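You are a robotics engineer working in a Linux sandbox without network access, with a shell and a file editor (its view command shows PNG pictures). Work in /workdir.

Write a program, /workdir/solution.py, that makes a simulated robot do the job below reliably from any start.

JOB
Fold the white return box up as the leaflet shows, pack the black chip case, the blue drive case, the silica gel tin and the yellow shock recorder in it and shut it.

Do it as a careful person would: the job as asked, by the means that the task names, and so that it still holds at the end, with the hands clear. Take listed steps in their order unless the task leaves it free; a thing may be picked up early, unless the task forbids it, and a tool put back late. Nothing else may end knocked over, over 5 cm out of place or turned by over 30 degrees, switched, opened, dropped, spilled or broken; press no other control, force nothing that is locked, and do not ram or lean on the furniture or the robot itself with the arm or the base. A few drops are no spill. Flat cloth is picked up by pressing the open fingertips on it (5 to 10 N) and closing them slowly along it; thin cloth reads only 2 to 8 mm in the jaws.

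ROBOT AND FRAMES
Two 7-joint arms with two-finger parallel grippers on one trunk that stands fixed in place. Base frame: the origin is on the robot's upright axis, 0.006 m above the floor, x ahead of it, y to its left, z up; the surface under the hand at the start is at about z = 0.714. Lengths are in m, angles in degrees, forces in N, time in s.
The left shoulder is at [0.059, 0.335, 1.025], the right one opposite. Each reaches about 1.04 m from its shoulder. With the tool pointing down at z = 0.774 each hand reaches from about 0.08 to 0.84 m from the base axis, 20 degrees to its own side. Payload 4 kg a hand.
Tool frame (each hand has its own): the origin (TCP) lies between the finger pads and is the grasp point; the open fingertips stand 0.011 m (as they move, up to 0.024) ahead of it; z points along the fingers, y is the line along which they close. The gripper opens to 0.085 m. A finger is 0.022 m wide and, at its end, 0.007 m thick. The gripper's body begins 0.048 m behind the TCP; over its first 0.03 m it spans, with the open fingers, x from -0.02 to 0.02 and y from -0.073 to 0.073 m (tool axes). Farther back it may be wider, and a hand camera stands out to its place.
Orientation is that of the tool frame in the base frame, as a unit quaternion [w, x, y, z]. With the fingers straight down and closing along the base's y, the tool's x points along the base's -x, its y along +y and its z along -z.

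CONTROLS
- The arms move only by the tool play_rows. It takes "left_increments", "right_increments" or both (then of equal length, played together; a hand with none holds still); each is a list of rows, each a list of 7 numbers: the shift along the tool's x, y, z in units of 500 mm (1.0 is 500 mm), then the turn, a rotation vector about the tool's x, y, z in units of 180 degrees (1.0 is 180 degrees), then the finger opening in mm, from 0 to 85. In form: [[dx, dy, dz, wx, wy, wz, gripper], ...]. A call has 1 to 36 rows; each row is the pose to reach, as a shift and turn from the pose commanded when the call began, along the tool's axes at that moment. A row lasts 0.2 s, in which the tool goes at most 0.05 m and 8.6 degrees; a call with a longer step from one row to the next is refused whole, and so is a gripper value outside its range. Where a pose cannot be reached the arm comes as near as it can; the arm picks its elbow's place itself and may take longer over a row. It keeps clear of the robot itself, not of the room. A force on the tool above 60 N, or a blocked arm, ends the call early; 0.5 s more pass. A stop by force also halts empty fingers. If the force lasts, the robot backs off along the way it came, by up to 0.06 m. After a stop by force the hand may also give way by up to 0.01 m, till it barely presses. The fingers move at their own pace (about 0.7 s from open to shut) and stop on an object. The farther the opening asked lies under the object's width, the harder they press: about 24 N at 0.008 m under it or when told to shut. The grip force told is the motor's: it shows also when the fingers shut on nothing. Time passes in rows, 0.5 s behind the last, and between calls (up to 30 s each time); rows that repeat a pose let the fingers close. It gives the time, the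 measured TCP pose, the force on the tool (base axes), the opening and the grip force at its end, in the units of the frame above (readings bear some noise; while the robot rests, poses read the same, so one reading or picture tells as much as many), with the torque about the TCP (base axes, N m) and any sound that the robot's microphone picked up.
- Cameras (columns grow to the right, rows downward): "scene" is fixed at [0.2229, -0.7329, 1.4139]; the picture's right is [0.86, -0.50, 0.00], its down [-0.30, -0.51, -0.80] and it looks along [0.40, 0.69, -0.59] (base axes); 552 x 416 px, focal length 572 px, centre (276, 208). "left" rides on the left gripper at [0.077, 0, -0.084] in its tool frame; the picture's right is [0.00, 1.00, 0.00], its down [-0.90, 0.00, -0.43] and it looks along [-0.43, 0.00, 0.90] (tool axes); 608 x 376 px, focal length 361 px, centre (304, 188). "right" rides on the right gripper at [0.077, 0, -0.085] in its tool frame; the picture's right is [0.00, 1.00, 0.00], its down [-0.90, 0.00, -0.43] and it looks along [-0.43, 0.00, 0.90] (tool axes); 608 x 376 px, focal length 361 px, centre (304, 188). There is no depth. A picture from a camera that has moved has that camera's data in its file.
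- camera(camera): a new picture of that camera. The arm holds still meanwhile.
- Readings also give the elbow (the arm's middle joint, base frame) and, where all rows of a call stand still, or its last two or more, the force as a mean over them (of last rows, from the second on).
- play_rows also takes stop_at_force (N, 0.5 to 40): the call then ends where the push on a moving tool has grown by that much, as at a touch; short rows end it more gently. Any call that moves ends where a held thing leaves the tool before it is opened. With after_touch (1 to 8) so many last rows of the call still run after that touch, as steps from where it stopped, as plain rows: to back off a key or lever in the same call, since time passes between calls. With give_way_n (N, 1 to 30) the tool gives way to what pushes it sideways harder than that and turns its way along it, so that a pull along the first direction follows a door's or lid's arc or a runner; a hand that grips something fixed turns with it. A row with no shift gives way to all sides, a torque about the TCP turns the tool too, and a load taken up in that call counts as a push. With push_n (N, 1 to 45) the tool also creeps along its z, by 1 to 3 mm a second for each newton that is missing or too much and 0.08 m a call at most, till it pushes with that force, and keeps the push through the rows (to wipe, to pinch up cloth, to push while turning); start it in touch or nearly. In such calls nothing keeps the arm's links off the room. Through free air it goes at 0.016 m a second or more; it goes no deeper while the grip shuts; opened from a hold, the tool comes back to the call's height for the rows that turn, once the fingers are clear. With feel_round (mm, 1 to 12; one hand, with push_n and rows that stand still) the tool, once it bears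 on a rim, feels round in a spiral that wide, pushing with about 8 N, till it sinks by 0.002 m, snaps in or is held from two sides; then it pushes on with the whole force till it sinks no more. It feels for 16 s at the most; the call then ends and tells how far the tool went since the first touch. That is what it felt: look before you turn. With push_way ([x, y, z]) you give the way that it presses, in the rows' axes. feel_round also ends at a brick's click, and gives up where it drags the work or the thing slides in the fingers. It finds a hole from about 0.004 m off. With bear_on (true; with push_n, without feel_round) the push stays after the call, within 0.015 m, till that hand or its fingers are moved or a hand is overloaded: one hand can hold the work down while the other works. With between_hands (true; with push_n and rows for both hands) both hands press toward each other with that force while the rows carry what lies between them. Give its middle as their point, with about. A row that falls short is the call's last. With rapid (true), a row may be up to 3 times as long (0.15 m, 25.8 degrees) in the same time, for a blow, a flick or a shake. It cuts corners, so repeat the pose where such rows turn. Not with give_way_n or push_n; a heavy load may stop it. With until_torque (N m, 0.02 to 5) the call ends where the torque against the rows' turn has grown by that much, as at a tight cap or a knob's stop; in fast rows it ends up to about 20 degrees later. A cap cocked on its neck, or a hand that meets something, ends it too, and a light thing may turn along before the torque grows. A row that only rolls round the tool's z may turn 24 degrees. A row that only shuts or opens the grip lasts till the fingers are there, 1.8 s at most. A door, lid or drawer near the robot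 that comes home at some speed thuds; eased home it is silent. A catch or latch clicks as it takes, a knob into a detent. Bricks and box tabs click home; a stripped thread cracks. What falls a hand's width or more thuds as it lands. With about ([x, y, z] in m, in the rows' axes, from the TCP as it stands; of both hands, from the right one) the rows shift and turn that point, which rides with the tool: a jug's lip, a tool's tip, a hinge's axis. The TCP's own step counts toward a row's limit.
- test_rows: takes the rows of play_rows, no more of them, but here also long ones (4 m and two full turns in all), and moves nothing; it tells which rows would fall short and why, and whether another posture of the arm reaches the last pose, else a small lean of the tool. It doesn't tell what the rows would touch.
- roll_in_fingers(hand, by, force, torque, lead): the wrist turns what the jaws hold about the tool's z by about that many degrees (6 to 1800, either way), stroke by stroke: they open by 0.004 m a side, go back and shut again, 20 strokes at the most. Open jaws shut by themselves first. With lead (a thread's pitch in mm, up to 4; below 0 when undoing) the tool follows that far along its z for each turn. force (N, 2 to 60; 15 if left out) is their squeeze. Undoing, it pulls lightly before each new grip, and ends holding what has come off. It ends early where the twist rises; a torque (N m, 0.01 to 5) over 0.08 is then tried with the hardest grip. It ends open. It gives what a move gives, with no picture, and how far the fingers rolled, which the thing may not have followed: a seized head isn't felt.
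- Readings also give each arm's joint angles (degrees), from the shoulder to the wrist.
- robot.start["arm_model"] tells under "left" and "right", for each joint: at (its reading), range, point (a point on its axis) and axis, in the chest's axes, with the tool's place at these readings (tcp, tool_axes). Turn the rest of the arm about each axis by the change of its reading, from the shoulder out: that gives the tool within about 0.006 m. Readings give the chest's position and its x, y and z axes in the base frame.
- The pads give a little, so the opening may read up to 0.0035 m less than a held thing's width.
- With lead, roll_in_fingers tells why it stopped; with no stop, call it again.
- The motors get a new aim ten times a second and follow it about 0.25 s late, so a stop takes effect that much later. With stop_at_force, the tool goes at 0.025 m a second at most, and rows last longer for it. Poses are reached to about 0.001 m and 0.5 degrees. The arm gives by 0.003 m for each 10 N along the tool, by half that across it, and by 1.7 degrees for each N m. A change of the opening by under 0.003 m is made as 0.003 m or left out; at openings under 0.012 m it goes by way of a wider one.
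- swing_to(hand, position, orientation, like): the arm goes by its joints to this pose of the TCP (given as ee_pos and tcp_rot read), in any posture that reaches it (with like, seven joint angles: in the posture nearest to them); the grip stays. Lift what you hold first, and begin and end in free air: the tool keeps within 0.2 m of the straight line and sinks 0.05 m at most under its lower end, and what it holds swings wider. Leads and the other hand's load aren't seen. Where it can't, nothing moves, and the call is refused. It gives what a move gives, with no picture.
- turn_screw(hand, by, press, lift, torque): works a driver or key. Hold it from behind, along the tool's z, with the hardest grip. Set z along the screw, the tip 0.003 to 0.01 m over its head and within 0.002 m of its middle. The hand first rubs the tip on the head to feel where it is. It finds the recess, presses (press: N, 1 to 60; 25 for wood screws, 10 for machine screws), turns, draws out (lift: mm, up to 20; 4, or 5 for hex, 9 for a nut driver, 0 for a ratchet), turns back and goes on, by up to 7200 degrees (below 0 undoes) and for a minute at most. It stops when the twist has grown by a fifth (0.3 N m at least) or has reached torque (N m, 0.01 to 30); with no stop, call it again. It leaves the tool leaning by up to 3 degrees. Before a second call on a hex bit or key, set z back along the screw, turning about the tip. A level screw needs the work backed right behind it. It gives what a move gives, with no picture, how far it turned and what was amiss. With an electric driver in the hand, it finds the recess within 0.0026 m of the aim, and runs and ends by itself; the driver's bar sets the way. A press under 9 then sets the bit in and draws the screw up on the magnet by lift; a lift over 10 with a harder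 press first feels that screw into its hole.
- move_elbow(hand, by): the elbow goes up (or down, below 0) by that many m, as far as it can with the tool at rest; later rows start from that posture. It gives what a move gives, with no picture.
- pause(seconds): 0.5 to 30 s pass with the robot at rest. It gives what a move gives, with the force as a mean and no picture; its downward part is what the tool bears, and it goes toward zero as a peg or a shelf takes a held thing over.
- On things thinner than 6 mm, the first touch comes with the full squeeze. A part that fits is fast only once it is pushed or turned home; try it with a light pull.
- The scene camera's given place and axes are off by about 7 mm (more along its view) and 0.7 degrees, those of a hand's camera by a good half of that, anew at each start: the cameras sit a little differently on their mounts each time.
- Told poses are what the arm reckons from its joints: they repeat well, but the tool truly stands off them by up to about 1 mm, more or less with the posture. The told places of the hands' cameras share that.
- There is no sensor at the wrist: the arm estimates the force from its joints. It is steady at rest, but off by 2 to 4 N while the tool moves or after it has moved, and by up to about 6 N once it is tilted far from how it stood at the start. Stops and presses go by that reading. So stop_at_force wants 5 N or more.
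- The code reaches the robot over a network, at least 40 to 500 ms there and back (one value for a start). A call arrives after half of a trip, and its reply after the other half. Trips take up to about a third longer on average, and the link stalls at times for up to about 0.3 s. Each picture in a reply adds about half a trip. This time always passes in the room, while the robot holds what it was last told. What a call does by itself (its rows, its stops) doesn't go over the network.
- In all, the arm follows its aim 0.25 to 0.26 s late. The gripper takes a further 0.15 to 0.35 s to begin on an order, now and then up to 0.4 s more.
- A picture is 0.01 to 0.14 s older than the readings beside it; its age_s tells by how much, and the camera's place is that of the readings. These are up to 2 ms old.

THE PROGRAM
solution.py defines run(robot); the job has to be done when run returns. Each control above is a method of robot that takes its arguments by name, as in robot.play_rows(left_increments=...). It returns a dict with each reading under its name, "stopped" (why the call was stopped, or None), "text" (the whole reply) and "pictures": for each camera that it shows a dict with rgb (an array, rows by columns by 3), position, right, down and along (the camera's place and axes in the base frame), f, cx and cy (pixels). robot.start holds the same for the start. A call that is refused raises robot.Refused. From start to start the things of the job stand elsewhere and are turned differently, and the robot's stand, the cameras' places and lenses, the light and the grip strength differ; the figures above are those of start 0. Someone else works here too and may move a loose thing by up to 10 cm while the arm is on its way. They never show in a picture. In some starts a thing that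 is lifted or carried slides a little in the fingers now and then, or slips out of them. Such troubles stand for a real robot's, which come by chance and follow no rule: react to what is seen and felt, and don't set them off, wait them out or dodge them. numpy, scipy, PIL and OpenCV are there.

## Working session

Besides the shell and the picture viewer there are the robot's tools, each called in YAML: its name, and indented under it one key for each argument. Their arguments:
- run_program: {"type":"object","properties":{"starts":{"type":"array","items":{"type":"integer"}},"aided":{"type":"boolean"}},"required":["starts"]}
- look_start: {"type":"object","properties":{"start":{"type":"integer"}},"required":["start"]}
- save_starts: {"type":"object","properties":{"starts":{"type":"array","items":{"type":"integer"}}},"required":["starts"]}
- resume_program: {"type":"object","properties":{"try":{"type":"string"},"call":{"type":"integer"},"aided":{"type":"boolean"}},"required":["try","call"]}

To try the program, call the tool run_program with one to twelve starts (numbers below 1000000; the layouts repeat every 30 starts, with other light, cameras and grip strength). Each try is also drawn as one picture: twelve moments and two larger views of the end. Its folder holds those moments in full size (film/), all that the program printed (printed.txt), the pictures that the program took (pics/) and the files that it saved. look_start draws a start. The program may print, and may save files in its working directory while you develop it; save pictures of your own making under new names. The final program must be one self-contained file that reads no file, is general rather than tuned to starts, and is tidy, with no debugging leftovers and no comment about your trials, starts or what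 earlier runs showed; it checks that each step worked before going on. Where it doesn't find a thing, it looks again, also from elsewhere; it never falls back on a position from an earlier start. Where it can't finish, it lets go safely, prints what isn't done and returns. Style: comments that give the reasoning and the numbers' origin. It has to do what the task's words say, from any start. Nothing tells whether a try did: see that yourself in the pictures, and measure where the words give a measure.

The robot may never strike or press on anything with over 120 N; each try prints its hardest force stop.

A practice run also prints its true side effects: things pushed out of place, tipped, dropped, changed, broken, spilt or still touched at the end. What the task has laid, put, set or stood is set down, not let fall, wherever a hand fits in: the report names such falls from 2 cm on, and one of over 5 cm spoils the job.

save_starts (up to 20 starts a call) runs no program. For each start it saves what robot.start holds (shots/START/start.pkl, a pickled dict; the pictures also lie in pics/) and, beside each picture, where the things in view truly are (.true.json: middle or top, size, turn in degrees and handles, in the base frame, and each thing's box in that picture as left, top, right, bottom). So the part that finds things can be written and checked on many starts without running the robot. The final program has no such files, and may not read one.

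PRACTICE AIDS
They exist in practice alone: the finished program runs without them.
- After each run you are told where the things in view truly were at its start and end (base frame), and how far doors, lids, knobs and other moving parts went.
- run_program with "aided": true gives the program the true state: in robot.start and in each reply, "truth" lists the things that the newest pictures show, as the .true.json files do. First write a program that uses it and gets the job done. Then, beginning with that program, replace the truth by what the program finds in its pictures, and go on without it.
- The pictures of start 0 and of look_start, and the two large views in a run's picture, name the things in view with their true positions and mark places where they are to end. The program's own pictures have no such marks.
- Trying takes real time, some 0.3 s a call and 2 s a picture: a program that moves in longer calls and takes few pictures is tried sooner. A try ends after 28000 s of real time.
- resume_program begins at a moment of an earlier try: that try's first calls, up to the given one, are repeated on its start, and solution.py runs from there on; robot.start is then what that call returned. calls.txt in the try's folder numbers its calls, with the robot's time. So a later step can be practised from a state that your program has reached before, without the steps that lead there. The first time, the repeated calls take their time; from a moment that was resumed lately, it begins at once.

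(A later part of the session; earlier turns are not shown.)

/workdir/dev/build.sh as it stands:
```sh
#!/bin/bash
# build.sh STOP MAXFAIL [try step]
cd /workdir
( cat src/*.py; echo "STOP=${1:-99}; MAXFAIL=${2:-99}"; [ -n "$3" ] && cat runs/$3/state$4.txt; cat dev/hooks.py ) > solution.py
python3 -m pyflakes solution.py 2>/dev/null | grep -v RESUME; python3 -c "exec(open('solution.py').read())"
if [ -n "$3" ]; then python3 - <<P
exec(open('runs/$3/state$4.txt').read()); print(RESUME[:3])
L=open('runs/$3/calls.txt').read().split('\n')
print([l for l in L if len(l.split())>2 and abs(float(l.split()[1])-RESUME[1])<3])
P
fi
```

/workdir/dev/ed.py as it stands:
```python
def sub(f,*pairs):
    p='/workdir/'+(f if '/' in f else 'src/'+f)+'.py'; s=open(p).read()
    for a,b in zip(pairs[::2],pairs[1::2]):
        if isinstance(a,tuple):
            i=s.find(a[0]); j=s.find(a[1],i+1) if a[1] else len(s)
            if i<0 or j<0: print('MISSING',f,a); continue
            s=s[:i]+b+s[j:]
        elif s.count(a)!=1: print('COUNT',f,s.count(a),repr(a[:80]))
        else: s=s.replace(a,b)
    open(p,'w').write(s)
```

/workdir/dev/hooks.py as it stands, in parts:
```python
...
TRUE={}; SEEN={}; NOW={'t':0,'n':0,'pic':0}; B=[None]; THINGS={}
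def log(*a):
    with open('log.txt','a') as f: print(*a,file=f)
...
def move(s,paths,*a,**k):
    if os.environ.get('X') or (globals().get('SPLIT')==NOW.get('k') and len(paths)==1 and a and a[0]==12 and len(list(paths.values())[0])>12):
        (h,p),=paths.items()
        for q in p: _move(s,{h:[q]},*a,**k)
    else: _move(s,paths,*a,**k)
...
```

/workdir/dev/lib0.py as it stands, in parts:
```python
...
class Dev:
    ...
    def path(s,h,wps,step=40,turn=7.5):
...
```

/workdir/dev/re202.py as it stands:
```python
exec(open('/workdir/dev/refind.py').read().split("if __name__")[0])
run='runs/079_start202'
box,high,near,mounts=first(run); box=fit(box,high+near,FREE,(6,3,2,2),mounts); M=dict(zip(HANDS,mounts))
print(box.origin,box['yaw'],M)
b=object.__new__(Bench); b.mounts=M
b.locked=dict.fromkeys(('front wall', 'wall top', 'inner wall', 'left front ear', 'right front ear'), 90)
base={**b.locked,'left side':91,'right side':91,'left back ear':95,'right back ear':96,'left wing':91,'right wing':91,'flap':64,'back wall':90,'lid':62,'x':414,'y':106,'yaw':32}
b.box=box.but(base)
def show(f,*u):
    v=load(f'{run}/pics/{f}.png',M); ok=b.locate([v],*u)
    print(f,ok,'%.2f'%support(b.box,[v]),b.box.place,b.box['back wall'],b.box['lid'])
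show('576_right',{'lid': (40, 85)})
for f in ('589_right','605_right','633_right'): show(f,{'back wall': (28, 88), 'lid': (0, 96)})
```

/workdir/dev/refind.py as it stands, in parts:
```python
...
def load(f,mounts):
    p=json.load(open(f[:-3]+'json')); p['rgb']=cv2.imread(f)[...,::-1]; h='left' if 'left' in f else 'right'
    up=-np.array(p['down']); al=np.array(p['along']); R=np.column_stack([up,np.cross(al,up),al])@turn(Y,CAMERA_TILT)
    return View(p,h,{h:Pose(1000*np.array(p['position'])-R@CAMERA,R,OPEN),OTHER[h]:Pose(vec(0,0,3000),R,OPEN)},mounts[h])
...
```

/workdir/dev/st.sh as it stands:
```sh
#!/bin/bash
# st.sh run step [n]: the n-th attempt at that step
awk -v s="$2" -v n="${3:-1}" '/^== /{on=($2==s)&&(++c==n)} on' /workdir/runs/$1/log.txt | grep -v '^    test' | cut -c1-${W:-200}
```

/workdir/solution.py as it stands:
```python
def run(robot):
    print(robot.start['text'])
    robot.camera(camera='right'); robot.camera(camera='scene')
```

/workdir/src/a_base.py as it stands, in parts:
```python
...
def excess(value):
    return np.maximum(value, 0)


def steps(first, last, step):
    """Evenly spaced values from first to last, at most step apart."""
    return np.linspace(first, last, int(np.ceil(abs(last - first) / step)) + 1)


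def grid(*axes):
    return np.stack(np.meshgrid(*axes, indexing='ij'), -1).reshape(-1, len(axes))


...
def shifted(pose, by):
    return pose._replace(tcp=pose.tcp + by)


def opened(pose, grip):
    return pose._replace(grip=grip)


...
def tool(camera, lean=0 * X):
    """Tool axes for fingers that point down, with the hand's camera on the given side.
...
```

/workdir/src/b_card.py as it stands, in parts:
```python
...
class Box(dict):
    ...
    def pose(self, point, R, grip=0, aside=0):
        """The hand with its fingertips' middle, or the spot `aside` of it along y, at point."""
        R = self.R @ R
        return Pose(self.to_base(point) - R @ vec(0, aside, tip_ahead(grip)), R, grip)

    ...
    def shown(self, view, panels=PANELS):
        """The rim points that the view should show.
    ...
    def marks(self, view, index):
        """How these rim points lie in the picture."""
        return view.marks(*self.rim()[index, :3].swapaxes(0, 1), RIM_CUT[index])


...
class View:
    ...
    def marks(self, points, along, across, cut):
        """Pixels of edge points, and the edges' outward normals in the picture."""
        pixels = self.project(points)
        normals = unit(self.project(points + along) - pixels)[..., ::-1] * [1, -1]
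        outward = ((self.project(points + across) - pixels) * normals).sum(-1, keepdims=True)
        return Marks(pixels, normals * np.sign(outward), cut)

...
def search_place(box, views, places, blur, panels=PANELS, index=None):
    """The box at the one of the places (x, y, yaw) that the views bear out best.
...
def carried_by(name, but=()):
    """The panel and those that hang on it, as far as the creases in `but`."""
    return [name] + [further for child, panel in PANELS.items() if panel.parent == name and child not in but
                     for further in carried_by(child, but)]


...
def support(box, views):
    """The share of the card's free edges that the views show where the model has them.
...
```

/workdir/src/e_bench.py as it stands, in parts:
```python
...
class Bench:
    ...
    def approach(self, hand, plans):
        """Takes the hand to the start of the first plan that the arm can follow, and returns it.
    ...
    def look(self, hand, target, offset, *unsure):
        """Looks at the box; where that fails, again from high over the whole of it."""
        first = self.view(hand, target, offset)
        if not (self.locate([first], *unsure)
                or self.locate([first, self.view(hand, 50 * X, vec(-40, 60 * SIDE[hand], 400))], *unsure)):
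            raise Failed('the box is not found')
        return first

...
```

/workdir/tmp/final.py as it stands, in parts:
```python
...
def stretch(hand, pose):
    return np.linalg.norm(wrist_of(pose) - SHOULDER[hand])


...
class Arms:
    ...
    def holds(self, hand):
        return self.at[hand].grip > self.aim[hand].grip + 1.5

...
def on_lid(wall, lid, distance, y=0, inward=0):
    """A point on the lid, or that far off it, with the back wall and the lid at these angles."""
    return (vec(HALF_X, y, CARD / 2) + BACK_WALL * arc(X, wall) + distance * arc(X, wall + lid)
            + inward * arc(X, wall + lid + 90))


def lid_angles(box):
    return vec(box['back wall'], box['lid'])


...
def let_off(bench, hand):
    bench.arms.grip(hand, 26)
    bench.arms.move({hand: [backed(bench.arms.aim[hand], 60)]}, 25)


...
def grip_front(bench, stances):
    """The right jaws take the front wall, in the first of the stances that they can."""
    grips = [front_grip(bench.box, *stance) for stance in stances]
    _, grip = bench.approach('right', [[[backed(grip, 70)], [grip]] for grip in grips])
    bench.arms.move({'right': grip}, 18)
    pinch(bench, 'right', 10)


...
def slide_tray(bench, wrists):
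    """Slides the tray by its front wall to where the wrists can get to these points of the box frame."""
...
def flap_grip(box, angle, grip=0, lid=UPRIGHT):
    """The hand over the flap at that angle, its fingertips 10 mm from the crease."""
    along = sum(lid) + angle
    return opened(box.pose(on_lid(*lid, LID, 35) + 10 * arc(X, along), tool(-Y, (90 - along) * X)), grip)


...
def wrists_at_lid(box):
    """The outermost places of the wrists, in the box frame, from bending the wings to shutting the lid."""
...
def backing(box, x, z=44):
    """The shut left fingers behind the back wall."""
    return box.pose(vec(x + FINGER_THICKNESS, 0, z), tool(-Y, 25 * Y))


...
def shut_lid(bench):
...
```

```bash
cd /workdir && sed -n 60,460p src/b_card.py
```

```text
    normals = unit(np.cross(ends - outline, Z))
    normals *= np.sign(normals[0] @ (outline[0] - outline.mean(0)))
    return outline, ends, normals


def make_rim(name):
    """Points round a panel, and the crease that each lies on, if any.

    They come in threes: on the inner face, on the outer face and on the cut between them.
    A point is four vectors: its place, the ways along and across the edge, its face's normal.
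    """
    creases = [n for n, p in PANELS.items() if p.parent and name in (n, p.parent)]
    sides = list(zip(*sides_of(PANELS[name].outline)))
    if name == 'floor':
        sides += [(a, b, -out) for k in (1, -1)
                  for a, b, out in zip(*sides_of(rectangle(SLOT_X, TAB_Y) * [1, k, 1]))]
    rim, on_crease = [], []
    for a, b, out in sides:
        crease = next((n for n in creases if np.allclose(
            (np.array([a, b]) - PANELS[n].crease) @ PANELS[n].outward, 0)), '')
        count = int(np.linalg.norm(b - a) / 7.5)
        for k in range(count):
            point = a + (b - a) * (k + 0.5) / count
            if point[0] == -FRONT_EDGE and TAB_Y[0] < abs(point[1]) < TAB_Y[1]:
                point = point + CARD * out
            rim += [(point + CARD * Z, unit(b - a), out, Z), (point, unit(b - a), out, -Z),
                    (point + CARD / 2 * Z, unit(b - a), Z, out)]
            on_crease += [crease] * 3
    return np.array(rim), np.array(on_crease)


RIMS = {name: make_rim(name) for name in PANELS}


class Box(dict):
    """Where the box stands (x, y, z, yaw) and how far each crease is folded."""

    @classmethod
    def flat(cls, **place):
        return cls(place, **dict.fromkeys(CREASES, 0.0))

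    def but(self, changes):
        return Box({**self, **changes})

    @property
    def R(self):
        return turn(Z, self['yaw'])

    @property
    def origin(self):
        return vec(self['x'], self['y'], self['z'])

    @property
    def place(self):
        return vec(self['x'], self['y'], self['yaw'])

    def to_base(self, point):
        return self.origin + np.asarray(point, float) @ self.R.T

    def to_box(self, point):
        return (point - self.origin) @ self.R

    def pose(self, point, R, grip=0, aside=0):
        """The hand with its fingertips' middle, or the spot `aside` of it along y, at point."""
        R = self.R @ R
        return Pose(self.to_base(point) - R @ vec(0, aside, tip_ahead(grip)), R, grip)

    def frames(self):
        """For each panel, the turn and shift from the flat blank to the base frame."""
        frames = {'floor': (self.R, self.origin)}
        for name, panel in list(PANELS.items())[1:]:
            R, shift = frames[panel.parent]
            fold = turn(np.cross(panel.outward, Z), self[name])
            pivot = panel.crease + CARD / 2 * Z
            frames[name] = R @ fold, shift + R @ (pivot - fold @ pivot)
        return frames

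    def rim(self):
        """The rims of all panels in the base frame."""
        return np.concatenate([RIMS[name][0] @ R.T + np.outer([1, 0, 0, 0], shift)
                               for name, (R, shift) in self.frames().items()])

    def gap(self, poses):
        """The least distance between a hand at any of the poses and the card's raised rims."""
        rim = self.rim()[RIM_CUT, 0]
        rim = rim[rim[:, 2] > self['z'] + 2 * CARD]
        return min((cdist(rim, balls) - radii).min(initial=100)
                   for balls, radii in (hand_balls(pose, with_body=True) for pose in poses))

    def hides(self, eye, points):
        """Which points lie behind some panel, as seen from eye."""
        hidden = np.zeros(len(points), bool)
        for name, (R, shift) in self.frames().items():
            start, ray = (points - shift) @ R, unit(eye - points) @ R
            way = (CARD / 2 - start[:, 2]) / np.where(ray[:, 2] == 0, 1e-9, ray[:, 2])
            corners, _, normals = sides_of(PANELS[name].outline)
            outside = (start + way[:, None] * ray) @ normals.T - (corners * normals).sum(1)
            hidden |= (way > 0) & (outside.max(1) < CARD / 2)
        return hidden

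    def shown(self, view, panels=PANELS):
        """The rim points that the view should show.

        A cut shows as a brown band where it faces the camera.  A face shows as
        a step from white to darker only where it is lit, which is from above.
        """
        rim = self.rim()
        facing = (unit(view.eye - rim[:, 0]) * rim[:, 3]).sum(1)
        sharp = np.isin(RIM_CREASE, [name for name in CREASES if self[name] > 60]) & RIM_OUTER
        clear = np.where(RIM_CUT, facing > 0.55, (facing > 0.15) & (rim[:, 3, 2] > 0.5))
        index = np.flatnonzero(((RIM_CREASE == '') | sharp) & clear & np.isin(RIM_PANEL, list(panels)))
        return index[view.sees(rim[index, 0]) & ~self.hides(view.eye, rim[index, 0] + 2 * rim[index, 3])]

    def marks(self, view, index):
        """How these rim points lie in the picture."""
        return view.marks(*self.rim()[index, :3].swapaxes(0, 1), RIM_CUT[index])


RIM_PANEL = np.concatenate([[name] * len(rim) for name, (rim, _) in RIMS.items()])
RIM_CREASE = np.concatenate([creases for _, creases in RIMS.values()])
RIM_INNER, RIM_OUTER, RIM_CUT = (np.arange(len(RIM_PANEL)) % 3 == k for k in range(3))


# ------------------------------------------------------------------- pictures

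Marks = namedtuple('Marks', 'pixels normals cut')
# Shares of the card's edges that a fit has to explain.  A wrong place explains a quarter at most,
# but the flat blank turned end for end up to two thirds, being nearly symmetric.
FOUND, RIGHT_WAY_ROUND, SURE = 0.6, 0.7, 0.8


class View:
    """A hand camera's picture.

    `mount` is how the camera sits off its told place (shift and turn along its
    own axes); all views of one hand share that array.
    """

    def __init__(self, picture, hand, poses, mount):
        self.hand, self.mount = hand, mount
        self.rgb = np.asarray(picture['rgb'], np.float32)
        self.grey = cv2.GaussianBlur(self.rgb.mean(2), (0, 0), 0.7) + 5
        white = self.rgb[self.grey >= np.percentile(self.grey, 80)].mean(0)
        warmth = cv2.GaussianBlur(self.rgb[..., 0] / white[0] - self.rgb[..., 2] / white[2], (0, 0), 1)
        self.brown = ndimage.white_tophat(np.maximum(warmth, -0.06), 13)
        cast = self.rgb[self.rgb.min(2) > 0.7 * self.rgb.max(2)].mean(0)
        self.rgb = self.rgb * cast.mean() / cast
        self.told_eye = 1000 * np.array(picture['position'])
        self.told_axes = np.column_stack([picture[k] for k in ('right', 'down', 'along')])
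        self.focal = picture['f']
        self.centre = vec(picture['cx'], picture['cy']) - 0.5
        self.size = vec(*self.grey.shape[::-1])
        balls = [hand_balls(poses[h], with_body=h != hand) for h in HANDS]
        self.balls, self.radii = (np.concatenate(part) for part in zip(*balls))
        self.fields = {}

    @property
    def eye(self):
        return self.told_eye + self.told_axes @ self.mount[:3]

    @property
    def axes(self):
        return self.told_axes @ cv2.Rodrigues(np.radians(self.mount[3:]))[0]

    def project(self, points):
        local = (points - self.eye) @ self.axes
        return self.centre + self.focal * local[..., :2] / np.maximum(local[..., 2:], 1)

    def sees(self, points):
        """Which points are in the picture and not behind a hand."""
        pixels = self.project(points)
        to_balls = self.balls - self.eye
        grazing = np.sqrt(np.maximum((to_balls ** 2).sum(1) - self.radii ** 2, 0))
        rays = points - self.eye
        behind = np.linalg.norm(rays, axis=-1, keepdims=True) > grazing - self.radii
        covered = ((unit(rays) @ to_balls.T > grazing) & behind).any(-1)
        return ((pixels > 3) & (pixels < self.size - 4)).all(-1) & ~covered

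    def from_above(self, points):
        """The colours at a grid of points, and which of the points are seen."""
        pixels = self.project(points).astype(np.float32)
        return cv2.remap(self.rgb, pixels, None, cv2.INTER_LINEAR), self.sees(points)

    def marks(self, points, along, across, cut):
        """Pixels of edge points, and the edges' outward normals in the picture."""
        pixels = self.project(points)
        normals = unit(self.project(points + along) - pixels)[..., ::-1] * [1, -1]
        outward = ((self.project(points + across) - pixels) * normals).sum(-1, keepdims=True)
        return Marks(pixels, normals * np.sign(outward), cut)

    def match(self, marks, blur):
        """From 0 to 1, how clearly the picture has a step or a brown band at the marks."""
        def at(field, pixels):
            pixels = np.clip(np.rint(pixels), 0, self.size - 1).astype(int)
            return field[pixels[..., 1], pixels[..., 0]]

        if blur not in self.fields:
            slope = np.dstack(np.gradient(cv2.GaussianBlur(np.log(self.grey), (0, 0), blur))[::-1])
            self.fields[blur] = (-slope / np.hypot(np.linalg.norm(slope, axis=2, keepdims=True), 0.06 / blur),
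                                 cv2.GaussianBlur(np.clip(self.brown / 0.08 - 0.2, 0, 1), (0, 0), blur) * blur)
        darkening, band = self.fields[blur]
        pixels, normals, cut = marks
        beside = sum(at(band, pixels + k * (2 * blur + 3) * normals) for k in (1, -1)) / 2
        return np.where(cut, np.clip(at(band, pixels) - beside, 0, 1),
                        excess((at(darkening, pixels) * normals).sum(-1)) ** 3)

    def misses(self, marks, reach):
        """How far along each mark's normal the nearest clear step or band lies; nan for none."""
        def profile(image):
            return sum(ndimage.map_coordinates(image, (lines + k * along).T[::-1], order=1, mode='nearest').T
                       for k in (-3, -1, 1, 3)) / 4

        pixels, normals, cut = marks
        offsets = np.arange(-reach - 1.5, reach + 2, 0.5)
        lines = pixels[:, None] + offsets[:, None] * normals[:, None]
        along = normals[:, None, ::-1] * [1, -1]
        grey = profile(self.grey)
        strength = np.where(cut[:, None], 1.7 * profile(self.brown)[:, 2:-2],
                            (grey[:, :-4] - grey[:, 4:]) / grey.max(1, keepdims=True))
        before, peak, after = strength[:, :-2], strength[:, 1:-1], strength[:, 2:]
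        offsets = offsets[3:-3]
        merit = peak * ((peak >= before) & (peak > after) & (peak > 0.06))
        best = np.arange(len(pixels)), (merit / (1 + (offsets / reach) ** 2)).argmax(1)
        between = (after[best] - before[best]) / np.maximum(
            2 * peak[best] - before[best] - after[best], 1e-9)
        return np.where(merit[best] > 0, offsets[best[1]] + between / 4, np.nan)


def search_place(box, views, places, blur, panels=PANELS, index=None):
    """The box at the one of the places (x, y, yaw) that the views bear out best.

    It goes by the rim points in `index`, or else by what is shown of the panels at its present place.
    """
    score = np.zeros(len(places))
    for view in views:
        shown = box.shown(view, panels) if index is None else index
        rim = box.but({'x': 0, 'y': 0, 'yaw': 0}).rim()[shown]
        for first in range(0, len(places), 500):
            some = places[first:first + 500]
            ways = (placed(rim[:, k], some * [0, 0, 1]) for k in (1, 2))
            marks = view.marks(placed(rim[:, 0], some), *ways, RIM_CUT[shown])
            inside = ((marks.pixels > 0) & (marks.pixels < view.size)).all(-1)
            score[first:first + 500] += ((view.match(marks, blur) - 0.2) * inside).sum(1)
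    return box.but(dict(zip(('x', 'y', 'yaw'), places[score.argmax()])))


def carried_by(name, but=()):
    """The panel and those that hang on it, as far as the creases in `but`."""
    return [name] + [further for child, panel in PANELS.items() if panel.parent == name and child not in but
                     for further in carried_by(child, but)]


def search_angles(box, views, ranges, panels):
    """The box with these creases at the angles at which the views bear the panels out best.

    Only the last crease needs fine steps, since it makes up for those before it.
    """
    def score(trial):
        return (sum((view.match(trial.marks(view, trial.shown(view, panels)), 1.2) - 0.15).sum() for view in views)
                - 0.01 * sum(abs(trial[name] - box[name]) for name in ranges))

    *earlier, last = ranges.values()
    angles = grid(*(steps(*span, 5) for span in earlier), steps(*last, 2))
    return max((box.but(dict(zip(ranges, row))) for row in angles), key=score)


def fit(box, views, spreads, reaches=(5, 3, 2, 2), mounts=()):
    """Least-squares fit of the box's rim to the steps seen near it.

    `spreads` names the free values and how far each may be off.  The cameras'
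    `mounts`, if given, are fitted along with them, in place.
    """
    names = list(spreads)
    expected = np.concatenate([[box[name] for name in names]] + [0 * m for m in mounts])
    spread = np.concatenate([list(spreads.values())] + [[3, 3, 7, 0.4, 0.4, 0.4] for _ in mounts])
    values = np.concatenate([expected[:len(names)], *mounts])

    def adopt(values):
        for mount, part in zip(mounts, values[len(names):].reshape(-1, 6)):
            mount[:] = part
        return box.but(dict(zip(names, values)))

    for reach in reaches:
        now, found = adopt(values), []
        for view in views:
            index = now.shown(view)
            pixels, normals, _ = marks = now.marks(view, index)
            off = view.misses(marks, reach)
            good = np.isfinite(off)
            found.append((view, index[good], (pixels + off[:, None] * normals)[good], normals[good]))

        def errors(values):
            points = adopt(values).rim()[:, 0]
            return np.concatenate([((view.project(points[index]) - seen) * normals).sum(1)
                                   for view, index, seen, normals in found])

        error = errors(values)
        slopes = np.column_stack([(errors(values + nudge) - error) / 0.01
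                                  for nudge in 0.01 * np.eye(len(values))])
        change = 0 * values
        for _ in range(4):
            weights = 1 / (1 + ((error + slopes @ change) / (0.35 * reach)) ** 2)
            change = np.linalg.solve(slopes.T * weights @ slopes + np.diag(spread ** -2.0),
                                     (expected - values) / spread ** 2 - slopes.T * weights @ error)
        values = values + change
    return adopt(values)


def support(box, views):
    """The share of the card's free edges that the views show where the model has them.

    Creases don't count: they vanish where both their faces are lit alike.
    """
    shown = [box.shown(view) for view in views]
    misses = np.concatenate([view.misses(box.marks(view, index[RIM_CREASE[index] == '']), 2)
                             for view, index in zip(views, shown)])
    return np.isfinite(misses).sum() / (len(misses) + 2)
```

```bash
cd /workdir && cat > dev/re202b.py <<'E'
exec(open('/workdir/dev/re202.py').read().split("show('576")[0])
def draw(v,boxes,f):
    im=cv2.resize(np.clip(v.rgb,0,255).astype(np.uint8)[...,::-1],None,fx=2,fy=2)
    for bx,c in zip(boxes,[(0,255,0),(0,0,255),(255,0,0)]):
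        i=bx.shown(v)
        for p in bx.marks(v,i).pixels: cv2.circle(im,tuple(int(x) for x in 2*p+1),2,c,-1)
    cv2.imwrite(f,im)
v=load(f'{run}/pics/589_right.png',M)
for z in (717.5,718.1):
  t=b.box.but({'x':398,'y':109,'yaw':40,'back wall':45.2,'lid':31.4,'z':z})
  t2=fit(t,[v],{'x':5,'y':5,'yaw':2,'back wall':5,'lid':5}); print(support(t,[v]),support(t2,[v]),t2.place)
prior=b.box.but({'x':419.7,'y':107.4,'yaw':30,'lid':56})
moved=['back wall','lid']; sure=[name for name in PANELS if not any(name in carried_by(crease) for crease in moved)]
print(len(prior.shown(v,sure)),len(t.shown(v,sure)))
draw(v,[t2,prior],'tmp/a.png')
E
python3 dev/re202b.py
```

```text
[400.4 239.2 718.1] 23.616764937232613 {'left': array([-0. ,  1.4,  0.9, -0.2,  0.1, -0.1]), 'right': array([-4.4,  2.3, -1.5, -0.1, -0.1, -0. ])}
0.9238095238095239 0.9238095238095239 [398.3 109.3  39.7]
0.9038461538461539 0.9142857142857143 [398.1 109.2  39.7]
16 102
```

View /workdir/tmp/a.png

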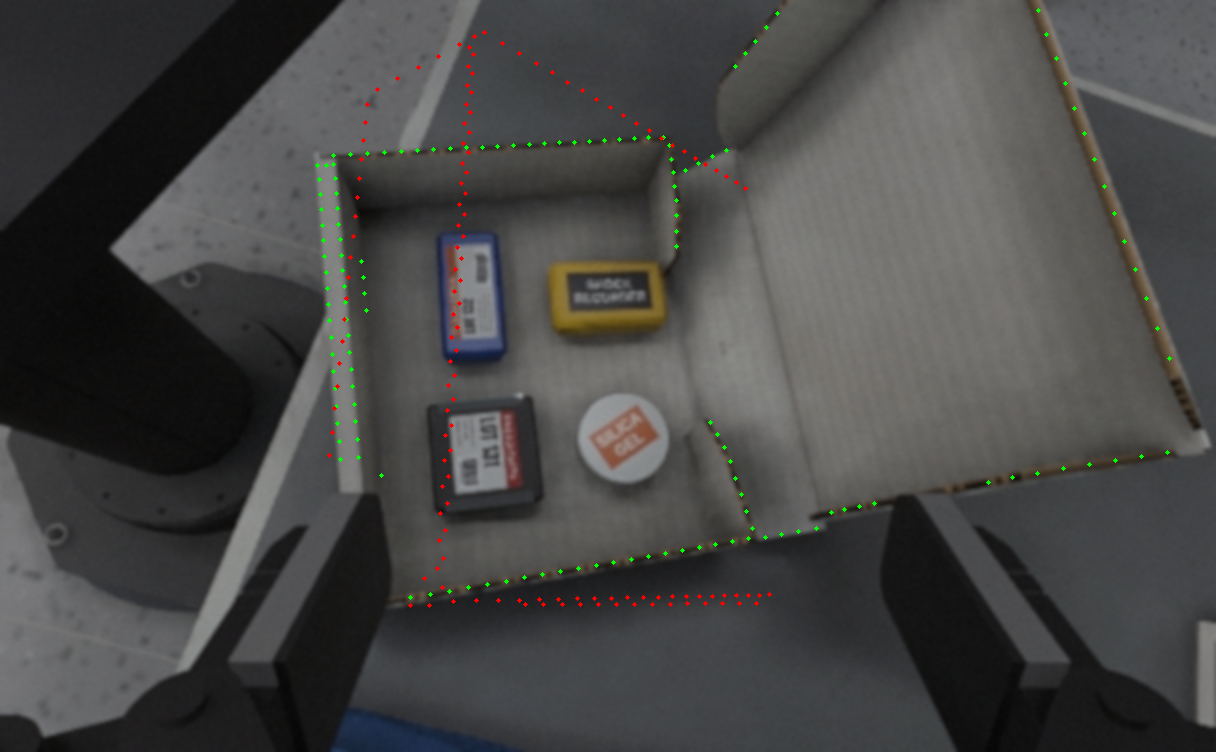

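```bash
cd /workdir && python3 - <<'E'
import sys; sys.path.insert(0,'dev')
from ed import sub
sub('e_bench', """        best, found = FOUND, None
        for searches, panels in ((near, PANELS), (wide + near, sure), (wide + near, PANELS)):
            box = self.box
            for span, count, swing, turns, blur in searches:
                around = grid(*[np.linspace(-span, span, count)] * 2, np.linspace(-swing, swing, turns))
                box = search_place(box, views, box.place + around, blur, panels)
""", """        # A search by the sure panels alone must not count on the others to hide them.
        unfolded = self.box.but({name: low for ranges in unsure for name, (low, _) in ranges.items()})
        best, found = FOUND, None
        for box, searches, panels in ((self.box, near, PANELS), (unfolded, wide + near, sure),
                                      (self.box, wide + near, PANELS)):
            for span, count, swing, turns, blur in searches:
                around = grid(*[np.linspace(-span, span, count)] * 2, np.linspace(-swing, swing, turns))
                box = search_place(box, views, box.place + around, blur, panels)
            box = box.but({name: self.box[name] for name in moved})
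""")
sub('h_lid', """                      flap_grip(box, 109, lid=LEANING), backing(box, 92)]
""", """                      flap_grip(box, 109, lid=LEANING), behind_lid(box, 90, 70), backing(box, 92)]
""")
sub('h_lid', """def lower_lid(bench):
    \"\"\"The left finger swings the lid forward, till the flap hangs just over the front wall.\"\"\"
    def behind(wall, lid, gap=0, y=78):
        return bench.box.pose(on_lid(wall, lid, 60, y, -8.5 - gap), tool(-Y, 45 * Y))

    arms, rest = bench.arms, lid_angles(bench.box)
    arms.move({'right': [shifted(arms.aim['right'], -6 * Z)]}, 3)
    _, push = bench.approach('left', [[
        [behind(*rest, 22, 150)],
        [behind(*(rest + t * ((90, 25) - rest)), excess(22 - 44 * t)) for t in np.linspace(0, 1, 10)]
        + [behind(90, a) for a in steps(30, 45, 5)]]])
    arms.move({'left': push})
    let_off(bench, 'right')
    arms.move({'left': [behind(90, a) for a in steps(45, 66, 5)]})
    bench.box.update({'back wall': 90, 'lid': 62})
    bench.look('right', vec(-30, -20, 50), vec(-110, -130, 250), {'lid': (40, 85)})
    arms.move({'left': [behind(90, 70)]}, 4)
""", """def behind_lid(box, wall, lid, trail=0, gap=0, y=78):
    \"\"\"The shut left fingers at the lid's outer face; as it comes down, the wrist stays behind by `trail` degrees.\"\"\"
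    lean = 45 * Y + np.interp(lid, [30, 70], [0, trail]) * X
    return box.pose(on_lid(wall, lid, 60, y, -8.5 - gap), tool(-Y, lean))


def lower_lid(bench):
    \"\"\"The left finger swings the lid forward, till the flap hangs just over the front wall.\"\"\"
    arms, box, rest = bench.arms, bench.box, lid_angles(bench.box)
    # Near the shoulder the elbow would fold to its end; a degree of trail takes the wrist 4 mm out.
    trail = min(excess(REACH[0] + 40 - stretch('left', behind_lid(box, 90, 70))) / 4, 24)
    arms.move({'right': [shifted(arms.aim['right'], -6 * Z)]}, 3)
    _, push, lower = bench.approach('left', [[
        [behind_lid(box, *rest, gap=22, y=150)],
        [behind_lid(box, *(rest + t * ((90, 25) - rest)), gap=excess(22 - 44 * t)) for t in np.linspace(0, 1, 10)]
        + [behind_lid(box, 90, a, trail) for a in steps(30, 45, 5)],
        [behind_lid(box, 90, a, trail) for a in steps(45, 66, 5)]]])
    arms.move({'left': push})
    let_off(bench, 'right')
    arms.move({'left': lower})
    box.update({'back wall': 90, 'lid': 62})
    bench.look('right', vec(-30, -20, 50), vec(-110, -130, 250), {'lid': (40, 85)})
    arms.move({'left': [behind_lid(bench.box, 90, 70, trail)]}, 4)
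""")
sub('h_lid', """        grip_front(bench, CLEAR_OF_LID)
    if bench.arms.holds('right'):
""", """        grip_front(bench, CLEAR_OF_LID)
        slide_tray(bench, wrists_at_lid(bench.box))
    if bench.arms.holds('right'):
""")
E
python3 dev/re202.py; sed -n 120,200p dev/hooks.py; dev/build.sh
```

```text
[400.4 239.2 718.1] 23.616764937232613 {'left': array([-0. ,  1.4,  0.9, -0.2,  0.1, -0.1]), 'right': array([-4.4,  2.3, -1.5, -0.1, -0.1, -0. ])}
576_right True 0.85 [419.7 107.4  30. ] 92.17643722257547 55.97131990548395
589_right True 0.93 [398.7 108.7  39.7] 44.34795901894911 32.68459159268834
605_right True 0.95 [414.4 116.3  33.5] 44.085625636929514 32.24477544118381
633_right True 0.92 [403.9 114.   40.6] 47.86122675639658 28.42807561085553
def move(s,paths,*a,**k):
    if os.environ.get('X') or (globals().get('SPLIT')==NOW.get('k') and len(paths)==1 and a and a[0]==12 and len(list(paths.values())[0])>12):
        (h,p),=paths.items()
        for q in p: _move(s,{h:[q]},*a,**k)
    else: _move(s,paths,*a,**k)
Arms.move=move
```

run_program:
  starts: [202]
  aided: true

```text
start 202: the program ran to its end; ended at 1204 s after 524 calls; force stops 0; side effects: none; picture: runs/083_start202/film.png
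truly, at the start (base frame, m): white return box middle [0.4, 0.24, 0.719], turned -66.0 degrees; black chip case middle [0.457, 0.031, 0.726], turned -63.0 degrees; white return box inside top [0.402, 0.241, 0.721], turned -66.0 degrees; blue drive case middle [0.717, 0.155, 0.726], turned 107.0 degrees; silica gel tin middle [0.541, 0.065, 0.726], turned 43.0 degrees; yellow shock recorder middle [0.65, 0.11, 0.727], turned -58.0 degrees; folded blue t-shirt middle [0.6, -0.161, 0.747], turned -74.0 degrees; folded blue t-shirt middle [0.616, -0.151, 0.727], turned -76.0 degrees; white return box left lid wing middle [0.557, 0.437, 0.719], turned to 0.0 degrees (shut 90.0, open 0.0); white return box left back ear middle [0.451, 0.401, 0.719], turned to 0.0 degrees (shut 90.0, open 0.0); white return box lid middle [0.601, 0.328, 0.719], turned to 0.0 degrees (shut 90.0, open 0.0); white return box back wall middle [0.503, 0.285, 0.719], turned to -0.0 degrees (shut 90.0, open 0.0); white return box lid flap middle [0.695, 0.369, 0.719], turned to 0.0 degrees (shut 90.0, open 0.0); white return box left side middle [0.349, 0.357, 0.719], turned to 0.0 degrees (shut 90.0, open 0.0); white return box right side middle [0.451, 0.124, 0.719], turned to 0.0 degrees (shut 90.0, open 0.0); white return box right front ear middle [0.348, 0.079, 0.719], turned to -0.0 degrees (shut 90.0, open 0.0)
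truly, at the end (base frame, m): white return box middle [0.427, 0.086, 0.719], turned -61.0 degrees; black chip case middle [0.422, 0.037, 0.729], turned -62.0 degrees; white return box inside top [0.428, 0.087, 0.721], turned -61.0 degrees; blue drive case middle [0.384, 0.11, 0.729], turned 117.0 degrees; silica gel tin middle [0.448, 0.137, 0.729], turned 25.0 degrees; yellow shock recorder middle [0.481, 0.069, 0.73], turned 27.0 degrees; white return box right lid wing middle [0.476, 0.004, 0.75], turned to 92.0 degrees (shut 90.0, open 0.0); white return box lid middle [0.433, 0.09, 0.77], turned to 92.2 degrees (shut 90.0, open 0.0); white return box wall top middle [0.354, 0.046, 0.77], turned to 90.3 degrees (shut 90.0, open 0.0); white return box right side middle [0.475, -0.002, 0.745], turned to 91.2 degrees (shut 90.0, open 0.0); white return box lid flap middle [0.361, 0.05, 0.749], turned to 87.6 degrees (shut 90.0, open 0.0); white return box inner wall middle [0.357, 0.048, 0.745], turned to 88.9 degrees (shut 90.0, open 0.0); white return box front wall middle [0.351, 0.044, 0.745], turned to 89.4 degrees (shut 90.0, open 0.0); white return box right back ear middle [0.533, 0.062, 0.744], turned to 93.9 degrees (shut 90.0, open 0.0); white return box back wall middle [0.503, 0.129, 0.745], turned to 87.9 degrees (shut 90.0, open 0.0); white return box left back ear middle [0.463, 0.189, 0.744], turned to 94.0 degrees (shut 90.0, open 0.0)
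truly, parts that move: white return box left lid wing turns from 90 (shut) to 0 (open) degrees: 0 at the start, -0.2 to 152.1 on the way, 91 at the end; white return box left back ear turns from 90 (shut) to 0 (open) degrees: 0 at the start, -71.3 to 162.1 on the way, 94 at the end; white return box lid turns from 90 (shut) to 0 (open) degrees: 0 at the start, -0.8 to 92.2 on the way, 92.2 at the end; white return box back wall turns from 90 (shut) to 0 (open) degrees: -0 at the start, -0.3 to 90.7 on the way, 87.9 at the end; white return box lid flap turns from 90 (shut) to 0 (open) degrees: 0 at the start, -39 to 108.9 on the way, 87.6 at the end; white return box left side turns from 90 (shut) to 0 (open) degrees: 0 at the start, 0 to 158.6 on the way, 91.4 at the end; white return box right side turns from 90 (shut) to 0 (open) degrees: 0 at the start, 0 to 158.1 on the way, 91.2 at the end; white return box right front ear turns from 90 (shut) to 0 (open) degrees: -0 at the start, -69.6 to 157.6 on the way, 89.6 at the end
Trouble: the right side stands at 15 degrees
The box is folded, packed and shut.
```

```bash
cd /workdir && dev/st.sh 083_start202 12 | grep -E "==|yaw|x=|y=|LOOK|J\["; dev/st.sh 083_start202 13; W=170 dev/st.sh 083_start202 1 | tail -22; grep -E " 13 left" runs/083_start202/joints.txt | cut -c1-90
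```

```text
== 12 folding the wings and the flap t=995.6
  1002s r[-90 -59 35] F[-0 -1 0] g9.6 L[-2 -20]c84 y=86 yaw=25 
  LOOK True sup 0.88 err [0.5 -0.2 -0.4 0.1] BW 45/40! 0.9s
  1034s r[88 -66 178] F[-1 -2 4] g3.2 L[-10 22]c-65 x=435 LID=19 BW=70 FL=-39 RW=154 
  1053s r[73 -108 179] F[-1 -2 4] g3.2 L[-24 -8]c20 y=84 FL=-20 RW=72 
  1056s l[87 68 177] F[-6 4 -1] g3.2 L[-10 -23]c64 y=80 yaw=27 LW=152 FL=-39 
  1072s x=437 
  1075s l[71 92 178] F[1 1 -1] g3.2 L[-24 -4]c10 x=435 y=84 LW=100 FL=-21 
  1086s l[102 35 224] F[2 -0 -0] g3.2 L[0 -0]c-89 x=432 y=82 LID=21 BW=68 FL=0 
  1092s r[71 -90 178] F[-1 1 0] g24 L[-25 5]c-10 y=85 yaw=25 RW=92 
  1098s r[-68 -92 213] F[-2 -0 -3] g85 L[-12 -38]c101 x=434 BW=70 
  LOOK True sup 0.88 err [0.4 0.8 0.3 -0.1] 0.2s
  1101s r[-65 -93 357] F[-1 -2 -1] g85 L[-12 -38]c101 y=87 
  1103s x=436 
  1110s r[-85 -113 90] F[-1 -1 -1] g36 L[0 -38]c-90 x=438 FL=-2 
  1111s r[-84 -69 38] F[-2 -1 -2] g36 L[0 -38]c-90 y=89 
  1113s r[-84 -68 37] F[-2 -1 -2] g9.6 L[0 -38]c-90 x=435 y=87 IW=88 
  1131s l[197 35 190] F[-1 -1 0] g3.2 L[-33 0]c-90 x=433 FL=64 
  LOOK True sup 0.86 err [-0.1 -0.6 0.3 0.2] BW 43/42 1.0s
== 13 shutting the lid t=1137.2
  1140s r[-83 -68 37] F[-3 -2 13] g9.6 L[-0 -38]c-90 
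  1144s l[184 150 67] F[1 -0 2] g0.0 L[0 45]c-90 
  1147s l[51 79 103] F[5 1 2] g0.0 L[-0 45]c-90 LID=42 
  1150s r[-84 -68 37] F[-1 -1 -0] g26 L[0 -38]c-89 WT=90 
  1151s r[-84 -105 79] F[-1 -2 -3] g26 L[-0 -38]c-90 x=431 yaw=27 LID=41 BW=91 
  1153s l[36 79 87] F[2 0 5] g0.0 L[-0 45]c-90 x=429 LID=61 
  1160s r[-91 -125 191] F[-3 -1 -2] g85 L[-15 -51]c116 
  1160s pic51 right 
  LOOK True sup 0.96 err [1.4 -1.3 0.3 0.4] LID 60/62 0.3s
  1162s l[33 78 82] F[3 -1 3] g0.0 L[0 45]c-90 x=425 y=84 yaw=29 LID=67 
  1169s r[-61 0 165] F[1 1 1] g50 L[-30 -0]c-90 
  1171s r[-62 -1 112] F[-1 1 0] g50 L[-30 0]c-90 LID=69 
  1172s l[38 79 107] F[3 -0 0] g0.0 L[0 45]c-90 
  1174s l[117 0 44] F[3 -0 1] g0.0 L[-0 25]c-90 
  1176s l[100 0 44] F[1 -1 0] g0.0 L[-0 25]c-90 
  1179s l[98 1 44] F[6 -2 -1] g0.0 L[-0 25]c-90 r[-50 -0 95] F[-8 1 1] g50 L[-30 -0]c-90 LID=73 BW=89 FL=106 
  1182s l[98 1 44] F[5 -2 -0] g0.0 L[-0 25]c-90 r[-53 -0 68] F[-6 1 1] g50 L[-30 -0]c-90 LID=82 FL=109 
  1184s l[99 0 44] F[2 1 -0] g0.0 L[-0 25]c-90 r[-55 -1 56] F[-1 -0 3] g50 L[4 -0]c-90 x=427 y=86 LID=91 FL=89 
  1189s 
  1191s l[118 1 44] F[1 -1 -0] g0.0 L[-0 25]c-90 r[-55 -1 81] F[1 1 0] g50 L[4 0]c-90 RBE=94 
  1195s l[107 228 218] F[1 -1 -0] g0.0 L[9 18]c-118 
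  1201s r[-25 -80 238] F[-2 1 -2] g85 L[-20 -37]c60 
  1201s pic52 right 
  LOOK True sup 0.94 err [1.1 -0.9 0.3 -0.1] LID 90/92 RBE 98/94! BW 89/88 2.1s
  1201s pic53 right 
  PARTS
END 1201.1
  225s l[0 31 7] F[-0 3 18] g0.0 L[-0 24]c-90 
  226s l[0 31 7] F[-3 9 39] g0.0 L[-1 24]c-90 
  229s r[-1 -169 180] F[-2 -1 1] g85 L[-0 -29]c90 
  229s pic19 right 
  LOOK True sup 0.97 err [-0.1 -0.5 0.3 0.2] RS 0/0 RBE 2/0 RFE 0/0 0.8s
  PARTS black 0.93[185 -47]e2
  236s r[0 -144 13] F[1 -1 -0] g30 L[-0 -10]c0 
  244s r[0 -146 6] F[-0 -1 1] g30 L[-0 -10]c0 RS=13 
  246s r[0 -133 3] F[-6 -16 8] g32 L[0 -9]c-0 RS=11 
  248s l[16 26 7] F[1 3 5] g0.0 L[0 24]c-93 r[0 -128 17] F[0 -2 3] g30 L[0 -9]c-0 x=465 y=231 RS=16  stopped in row 3 (right hand): the held thing left the tool; the comm
  250s l[16 26 7] F[-2 12 44] g0.0 L[0 24]c-93 
  254s r[0 -47 17] F[1 -0 3] g30 L[-0 -10]c0 
  265s 
  268s r[0 -116 69] F[-1 -3 2] g30 L[-0 -10]c0 
  272s r[0 -170 179] F[-1 -2 2] g85 L[-0 -29]c90 
  272s pic20 right 
  LOOK True sup 0.95 err [0.0 -0.3 0.3 0.1] RS 15/15 RBE 0/0 RFE 2/0 0.9s
  PARTS black 0.93[185 -46]e2
FAILED fold_side right the right side stands at 15 degrees
  278s l[14 18 7] F[-0 2 6] g0.0 L[-0 24]c-92 r[2 -178 180] F[-1 -2 2] g85 L[0 -29]c91 
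  282s l[65 247 216] F[0 -1 -1] g0.0 L[8 18]c-115 
  285s r[-150 -214 230] F[-0 -2 1] g85 L[-8 -18]c65 
1143.6 13 left 1047 418 [-68 88 -84 111 67 44 34] [529 315 802] [0.30 -0.64 -0.71] [0.30 -
1147.4 13 left 1160 294 [-59 72 -79 134 98 26 -18] [439 194 838] [0.30 -0.64 -0.71] [0.30 
1153.3 13 left 1132 278 [-58 76 -78 137 108 29 -26] [425 188 822] [0.30 -0.64 -0.71] [0.30
1162.2 13 left 1109 261 [-57 79 -80 140 115 35 -34] [416 185 817] [0.32 -0.63 -0.71] [0.32
1172.2 13 left 1149 268 [-58 74 -82 139 107 31 -31] [420 187 842] [0.32 -0.63 -0.71] [0.32
1174.2 13 left 1177 418 [-32 70 -74 111 83 44 -15] [530 148 784] [0.20 -0.37 -0.91] [0.42 
1175.8 13 left 1185 403 [-31 68 -73 114 85 42 -20] [514 140 784] [0.20 -0.37 -0.91] [0.42 
1178.8 13 left 1187 401 [-31 68 -73 115 86 42 -21] [512 140 784] [0.20 -0.37 -0.91] [0.42 
1181.5 13 left 1187 401 [-31 68 -73 115 86 42 -21] [512 139 784] [0.20 -0.37 -0.91] [0.42 
1183.7 13 left 1182 403 [-31 69 -73 114 85 43 -20] [513 139 784] [0.20 -0.37 -0.91] [0.42 
1191.4 13 left 1176 417 [-32 70 -74 111 83 44 -15] [530 148 784] [0.20 -0.38 -0.91] [0.42 
1195.4 13 left 1204 440 [-65 66 -106 107 48 82 43] [420 345 958] [0.00 -0.34 -0.94] [-0.00
```

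```bash
cd /workdir && dev/build.sh 99 99 083_start202 13 >/dev/null; cat >> solution.py <<'E'
FRESH=1
def first13(bench):
    if not NOW.get('did'):
        NOW['did']=1
        bench.box.update({k:TRUE[k] for k in ('x','y','yaw')}); log(bench.box.place)
        bench.arms.aim['right']=opened(bench.arms.aim['right'],0)
    shut_lid(bench)
STEPS[13]=('shut',first13)
E
```

```text
(no output)
```

resume_program:
  try: "079_start202"
  call: 511
  aided: true

```text
start 202: the program ran to its end; ended at 1221 s after 29 calls; force stops 0; side effects: none; picture: runs/084_start202/film.png
truly, at the start (base frame, m): white return box middle [0.4, 0.24, 0.719], turned -66.0 degrees; black chip case middle [0.457, 0.031, 0.726], turned -63.0 degrees; white return box inside top [0.402, 0.241, 0.721], turned -66.0 degrees; blue drive case middle [0.717, 0.155, 0.726], turned 107.0 degrees; silica gel tin middle [0.541, 0.065, 0.726], turned 43.0 degrees; yellow shock recorder middle [0.65, 0.11, 0.727], turned -58.0 degrees; folded blue t-shirt middle [0.6, -0.161, 0.747], turned -74.0 degrees; folded blue t-shirt middle [0.616, -0.151, 0.727], turned -76.0 degrees; white return box left lid wing middle [0.557, 0.437, 0.719], turned to 0.0 degrees (shut 90.0, open 0.0); white return box left back ear middle [0.451, 0.401, 0.719], turned to 0.0 degrees (shut 90.0, open 0.0); white return box lid middle [0.601, 0.328, 0.719], turned to 0.0 degrees (shut 90.0, open 0.0); white return box back wall middle [0.503, 0.285, 0.719], turned to -0.0 degrees (shut 90.0, open 0.0); white return box lid flap middle [0.695, 0.369, 0.719], turned to 0.0 degrees (shut 90.0, open 0.0); white return box left side middle [0.349, 0.357, 0.719], turned to 0.0 degrees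 (shut 90.0, open 0.0); white return box right side middle [0.451, 0.124, 0.719], turned to 0.0 degrees (shut 90.0, open 0.0); white return box right front ear middle [0.348, 0.079, 0.719], turned to -0.0 degrees (shut 90.0, open 0.0)
truly, at the end (base frame, m): white return box middle [0.416, 0.105, 0.719], turned -57.0 degrees; black chip case middle [0.413, 0.054, 0.729], turned -58.0 degrees; white return box inside top [0.417, 0.106, 0.721], turned -57.0 degrees; blue drive case middle [0.37, 0.124, 0.729], turned 120.0 degrees; silica gel tin middle [0.471, 0.089, 0.729], turned 59.0 degrees; yellow shock recorder middle [0.433, 0.156, 0.73], turned 30.0 degrees; white return box lid middle [0.422, 0.108, 0.77], turned to 92.4 degrees (shut 90.0, open 0.0); white return box right lid wing middle [0.472, 0.026, 0.75], turned to 91.5 degrees (shut 90.0, open 0.0); white return box wall top middle [0.346, 0.059, 0.77], turned to 90.2 degrees (shut 90.0, open 0.0); white return box right side middle [0.471, 0.02, 0.745], turned to 91.3 degrees (shut 90.0, open 0.0); white return box lid flap middle [0.353, 0.063, 0.748], turned to 87.3 degrees (shut 90.0, open 0.0); white return box inner wall middle [0.349, 0.061, 0.745], turned to 89.0 degrees (shut 90.0, open 0.0); white return box front wall middle [0.343, 0.057, 0.745], turned to 89.4 degrees (shut 90.0, open 0.0); white return box right back ear middle [0.523, 0.088, 0.744], turned to 93.9 degrees (shut 90.0, open 0.0); white return box back wall middle [0.489, 0.152, 0.745], turned to 87.9 degrees (shut 90.0, open 0.0); white return box left back ear middle [0.444, 0.21, 0.744], turned to 93.9 degrees (shut 90.0, open 0.0)
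truly, parts that move: white return box left lid wing turns from 90 (shut) to 0 (open) degrees: 0 at the start, -0.3 to 152.5 on the way, 91.2 at the end; white return box left back ear turns from 90 (shut) to 0 (open) degrees: 0 at the start, -70.9 to 161.4 on the way, 93.9 at the end; white return box lid turns from 90 (shut) to 0 (open) degrees: 0 at the start, -0.8 to 92.4 on the way, 92.4 at the end; white return box back wall turns from 90 (shut) to 0 (open) degrees: -0 at the start, -0.6 to 90.7 on the way, 87.9 at the end; white return box lid flap turns from 90 (shut) to 0 (open) degrees: 0 at the start, -40.7 to 109.3 on the way, 87.3 at the end; white return box left side turns from 90 (shut) to 0 (open) degrees: 0 at the start, 0 to 158.5 on the way, 91.5 at the end; white return box right side turns from 90 (shut) to 0 (open) degrees: 0 at the start, 0 to 158.1 on the way, 91.3 at the end; white return box right front ear turns from 90 (shut) to 0 (open) degrees: -0 at the start, -69.8 to 158.1 on the way, 89.6 at the end
The box is folded, packed and shut.
```

```bash
cd /workdir && cut -c1-200 runs/084_start202/log.txt;  grep -E " 13 left" runs/084_start202/joints.txt | cut -c1-90
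```

```text
== 13 shut t=1137.2
[425. 112.  27.]
  1155s r[-84 -69 37] F[-0 -1 12] g9.6 L[-0 -38]c-90 x=425 y=112 yaw=27 RFE=90 WT=92 IW=89 FW=90 RS=91 LFE=90 RBE=98 LW=91 LS=92 BW=42 
  1159s l[184 150 68] F[-0 -2 2] g0.0 L[0 45]c-90 LBE=94 LID=11 
  1162s l[52 78 102] F[4 -1 3] g0.0 L[1 45]c-89 E1356 J[-36 38 -25 136 -90 29 167] x=423 LBE=97 LID=41 RW=92 
  1165s r[-85 -71 37] F[-0 -1 -1] g26 L[0 -38]c-89 
  1166s r[-85 -108 78] F[-0 -1 -1] g26 L[0 -38]c-90 x=421 y=109 yaw=29 BW=91 LID=38 
  1168s l[35 78 86] F[3 -0 5] g0.0 L[2 45]c-87 E1341 J[-35 42 -24 138 -95 29 173] x=417 y=107 LID=58 FL=64 
  1175s r[-92 -126 190] F[-2 -2 -3] g85 L[-15 -51]c116 yaw=31 
  1175s pic1 right 
  LOOK True sup 0.90 err [1.6 -1.8 0.3 -0.6] LID 58/58 0.3s
  1178s l[33 78 82] F[2 2 3] g0.0 L[3 45]c-87 E1345 J[-2 40 20 144 -99 58 175] x=410 y=100 yaw=34 LID=63 
  1184s r[-60 0 165] F[-2 0 0] g50 L[-30 0]c-90 
  1186s r[-62 -0 113] F[-2 1 3] g50 L[-30 0]c-90 x=412 y=102 BW=89 LBE=95 LID=71 
  1188s l[38 79 106] F[1 -0 -1] g0.0 L[3 45]c-87 E1369 J[-1 35 20 143 -94 56 168] 
  1191s l[117 -1 44] F[1 2 0] g0.0 L[-0 25]c-90 
  1193s l[99 -0 43] F[3 0 2] g0.0 L[-0 25]c-90 
  1196s l[99 1 43] F[7 -1 0] g0.0 L[-0 25]c-90 r[-51 0 95] F[-7 1 2] g50 L[-29 -0]c-90 x=415 y=104 RBE=96 LID=77 FL=105 
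  1199s l[98 1 43] F[6 -1 1] g0.0 L[-0 25]c-90 r[-54 -0 68] F[-7 0 0] g50 L[-30 -0]c-90 LID=84 
  1201s l[98 -0 44] F[1 -1 1] g0.0 L[-0 25]c-90 r[-56 -1 55] F[0 1 0] g50 L[4 -0]c-90 LID=92 FL=88 
  1207s 
  1209s l[117 0 43] F[-0 -1 -1] g0.0 L[0 25]c-90 r[-55 -0 80] F[-1 1 -1] g50 L[4 -0]c-90 RBE=94 
  1212s l[129 216 218] F[2 -2 -1] g0.0 L[10 17]c-121 
    test right: row 6, 7, 8 (row 6: joint 6, 7; short by 0.006 m and 46.0 degrees; another posture of the arm [73 48 39 87 -34 62 -85]
  1218s r[-26 -81 238] F[-1 -1 -0] g85 L[-20 -37]c60 
  1218s pic2 right 
  LOOK True sup 0.94 err [1.4 -1.5 0.3 0.2] BW 89/88 LID 90/92 RBE 98/94! 2.4s
  1218s pic3 right 
  PARTS
END 1218.0
1158.7 13 left 1311 410 [-40 47 -12 114 -62 42 148] [513 344 803] [0.32 -0.63 -0.70] [0.32
1162.5 13 left 1356 287 [-36 38 -25 136 -90 29 167] [428 220 837] [0.31 -0.63 -0.71] [0.34
1168.4 13 left 1341 279 [-35 42 -24 138 -95 29 173] [414 213 821] [0.28 -0.65 -0.71] [0.36
1177.7 13 left 1345 252 [-2 40 20 144 -99 58 175] [400 205 818] [0.31 -0.63 -0.71] [0.39 -
1187.8 13 left 1369 259 [-1 35 20 143 -94 56 168] [404 207 841] [0.31 -0.63 -0.71] [0.39 -
1190.7 13 left 1340 396 [26 41 27 118 -81 38 126] [515 172 784] [0.21 -0.36 -0.91] [0.46 -
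1193.0 13 left 1344 381 [28 40 27 121 -84 36 128] [499 164 783] [0.21 -0.36 -0.91] [0.46 -
1196.0 13 left 1345 379 [28 40 27 121 -85 36 129] [498 164 783] [0.22 -0.36 -0.91] [0.46 -
1198.7 13 left 1345 378 [28 40 27 121 -85 36 128] [498 164 783] [0.22 -0.36 -0.91] [0.46 -
1200.9 13 left 1344 381 [28 40 27 121 -84 36 128] [499 163 784] [0.21 -0.36 -0.91] [0.46 -
1208.6 13 left 1339 396 [26 41 28 118 -81 38 126] [514 173 783] [0.21 -0.36 -0.91] [0.46 -
1212.4 13 left 1418 447 [10 20 42 108 -32 72 136] [421 364 959] [-0.00 -0.34 -0.94] [-0.00
```

```bash
cd /workdir && ls runs | tail -3 && grep -n "trail" src/h_lid.py
```

```text
082_start202
083_start202
084_start202
226:def behind_lid(box, wall, lid, trail=0, gap=0, y=78):
227:    """The shut left fingers at the lid's outer face; as it comes down, the wrist stays behind by `trail` degrees."""
228:    lean = 45 * Y + np.interp(lid, [30, 70], [0, trail]) * X
235:    # Near the shoulder the elbow would fold to its end; a degree of trail takes the wrist 4 mm out.
236:    trail = min(excess(REACH[0] + 40 - stretch('left', behind_lid(box, 90, 70))) / 4, 24)
241:        + [behind_lid(box, 90, a, trail) for a in steps(30, 45, 5)],
242:        [behind_lid(box, 90, a, trail) for a in steps(45, 66, 5)]]])
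248:    arms.move({'left': [behind_lid(bench.box, 90, 70, trail)]}, 4)
```

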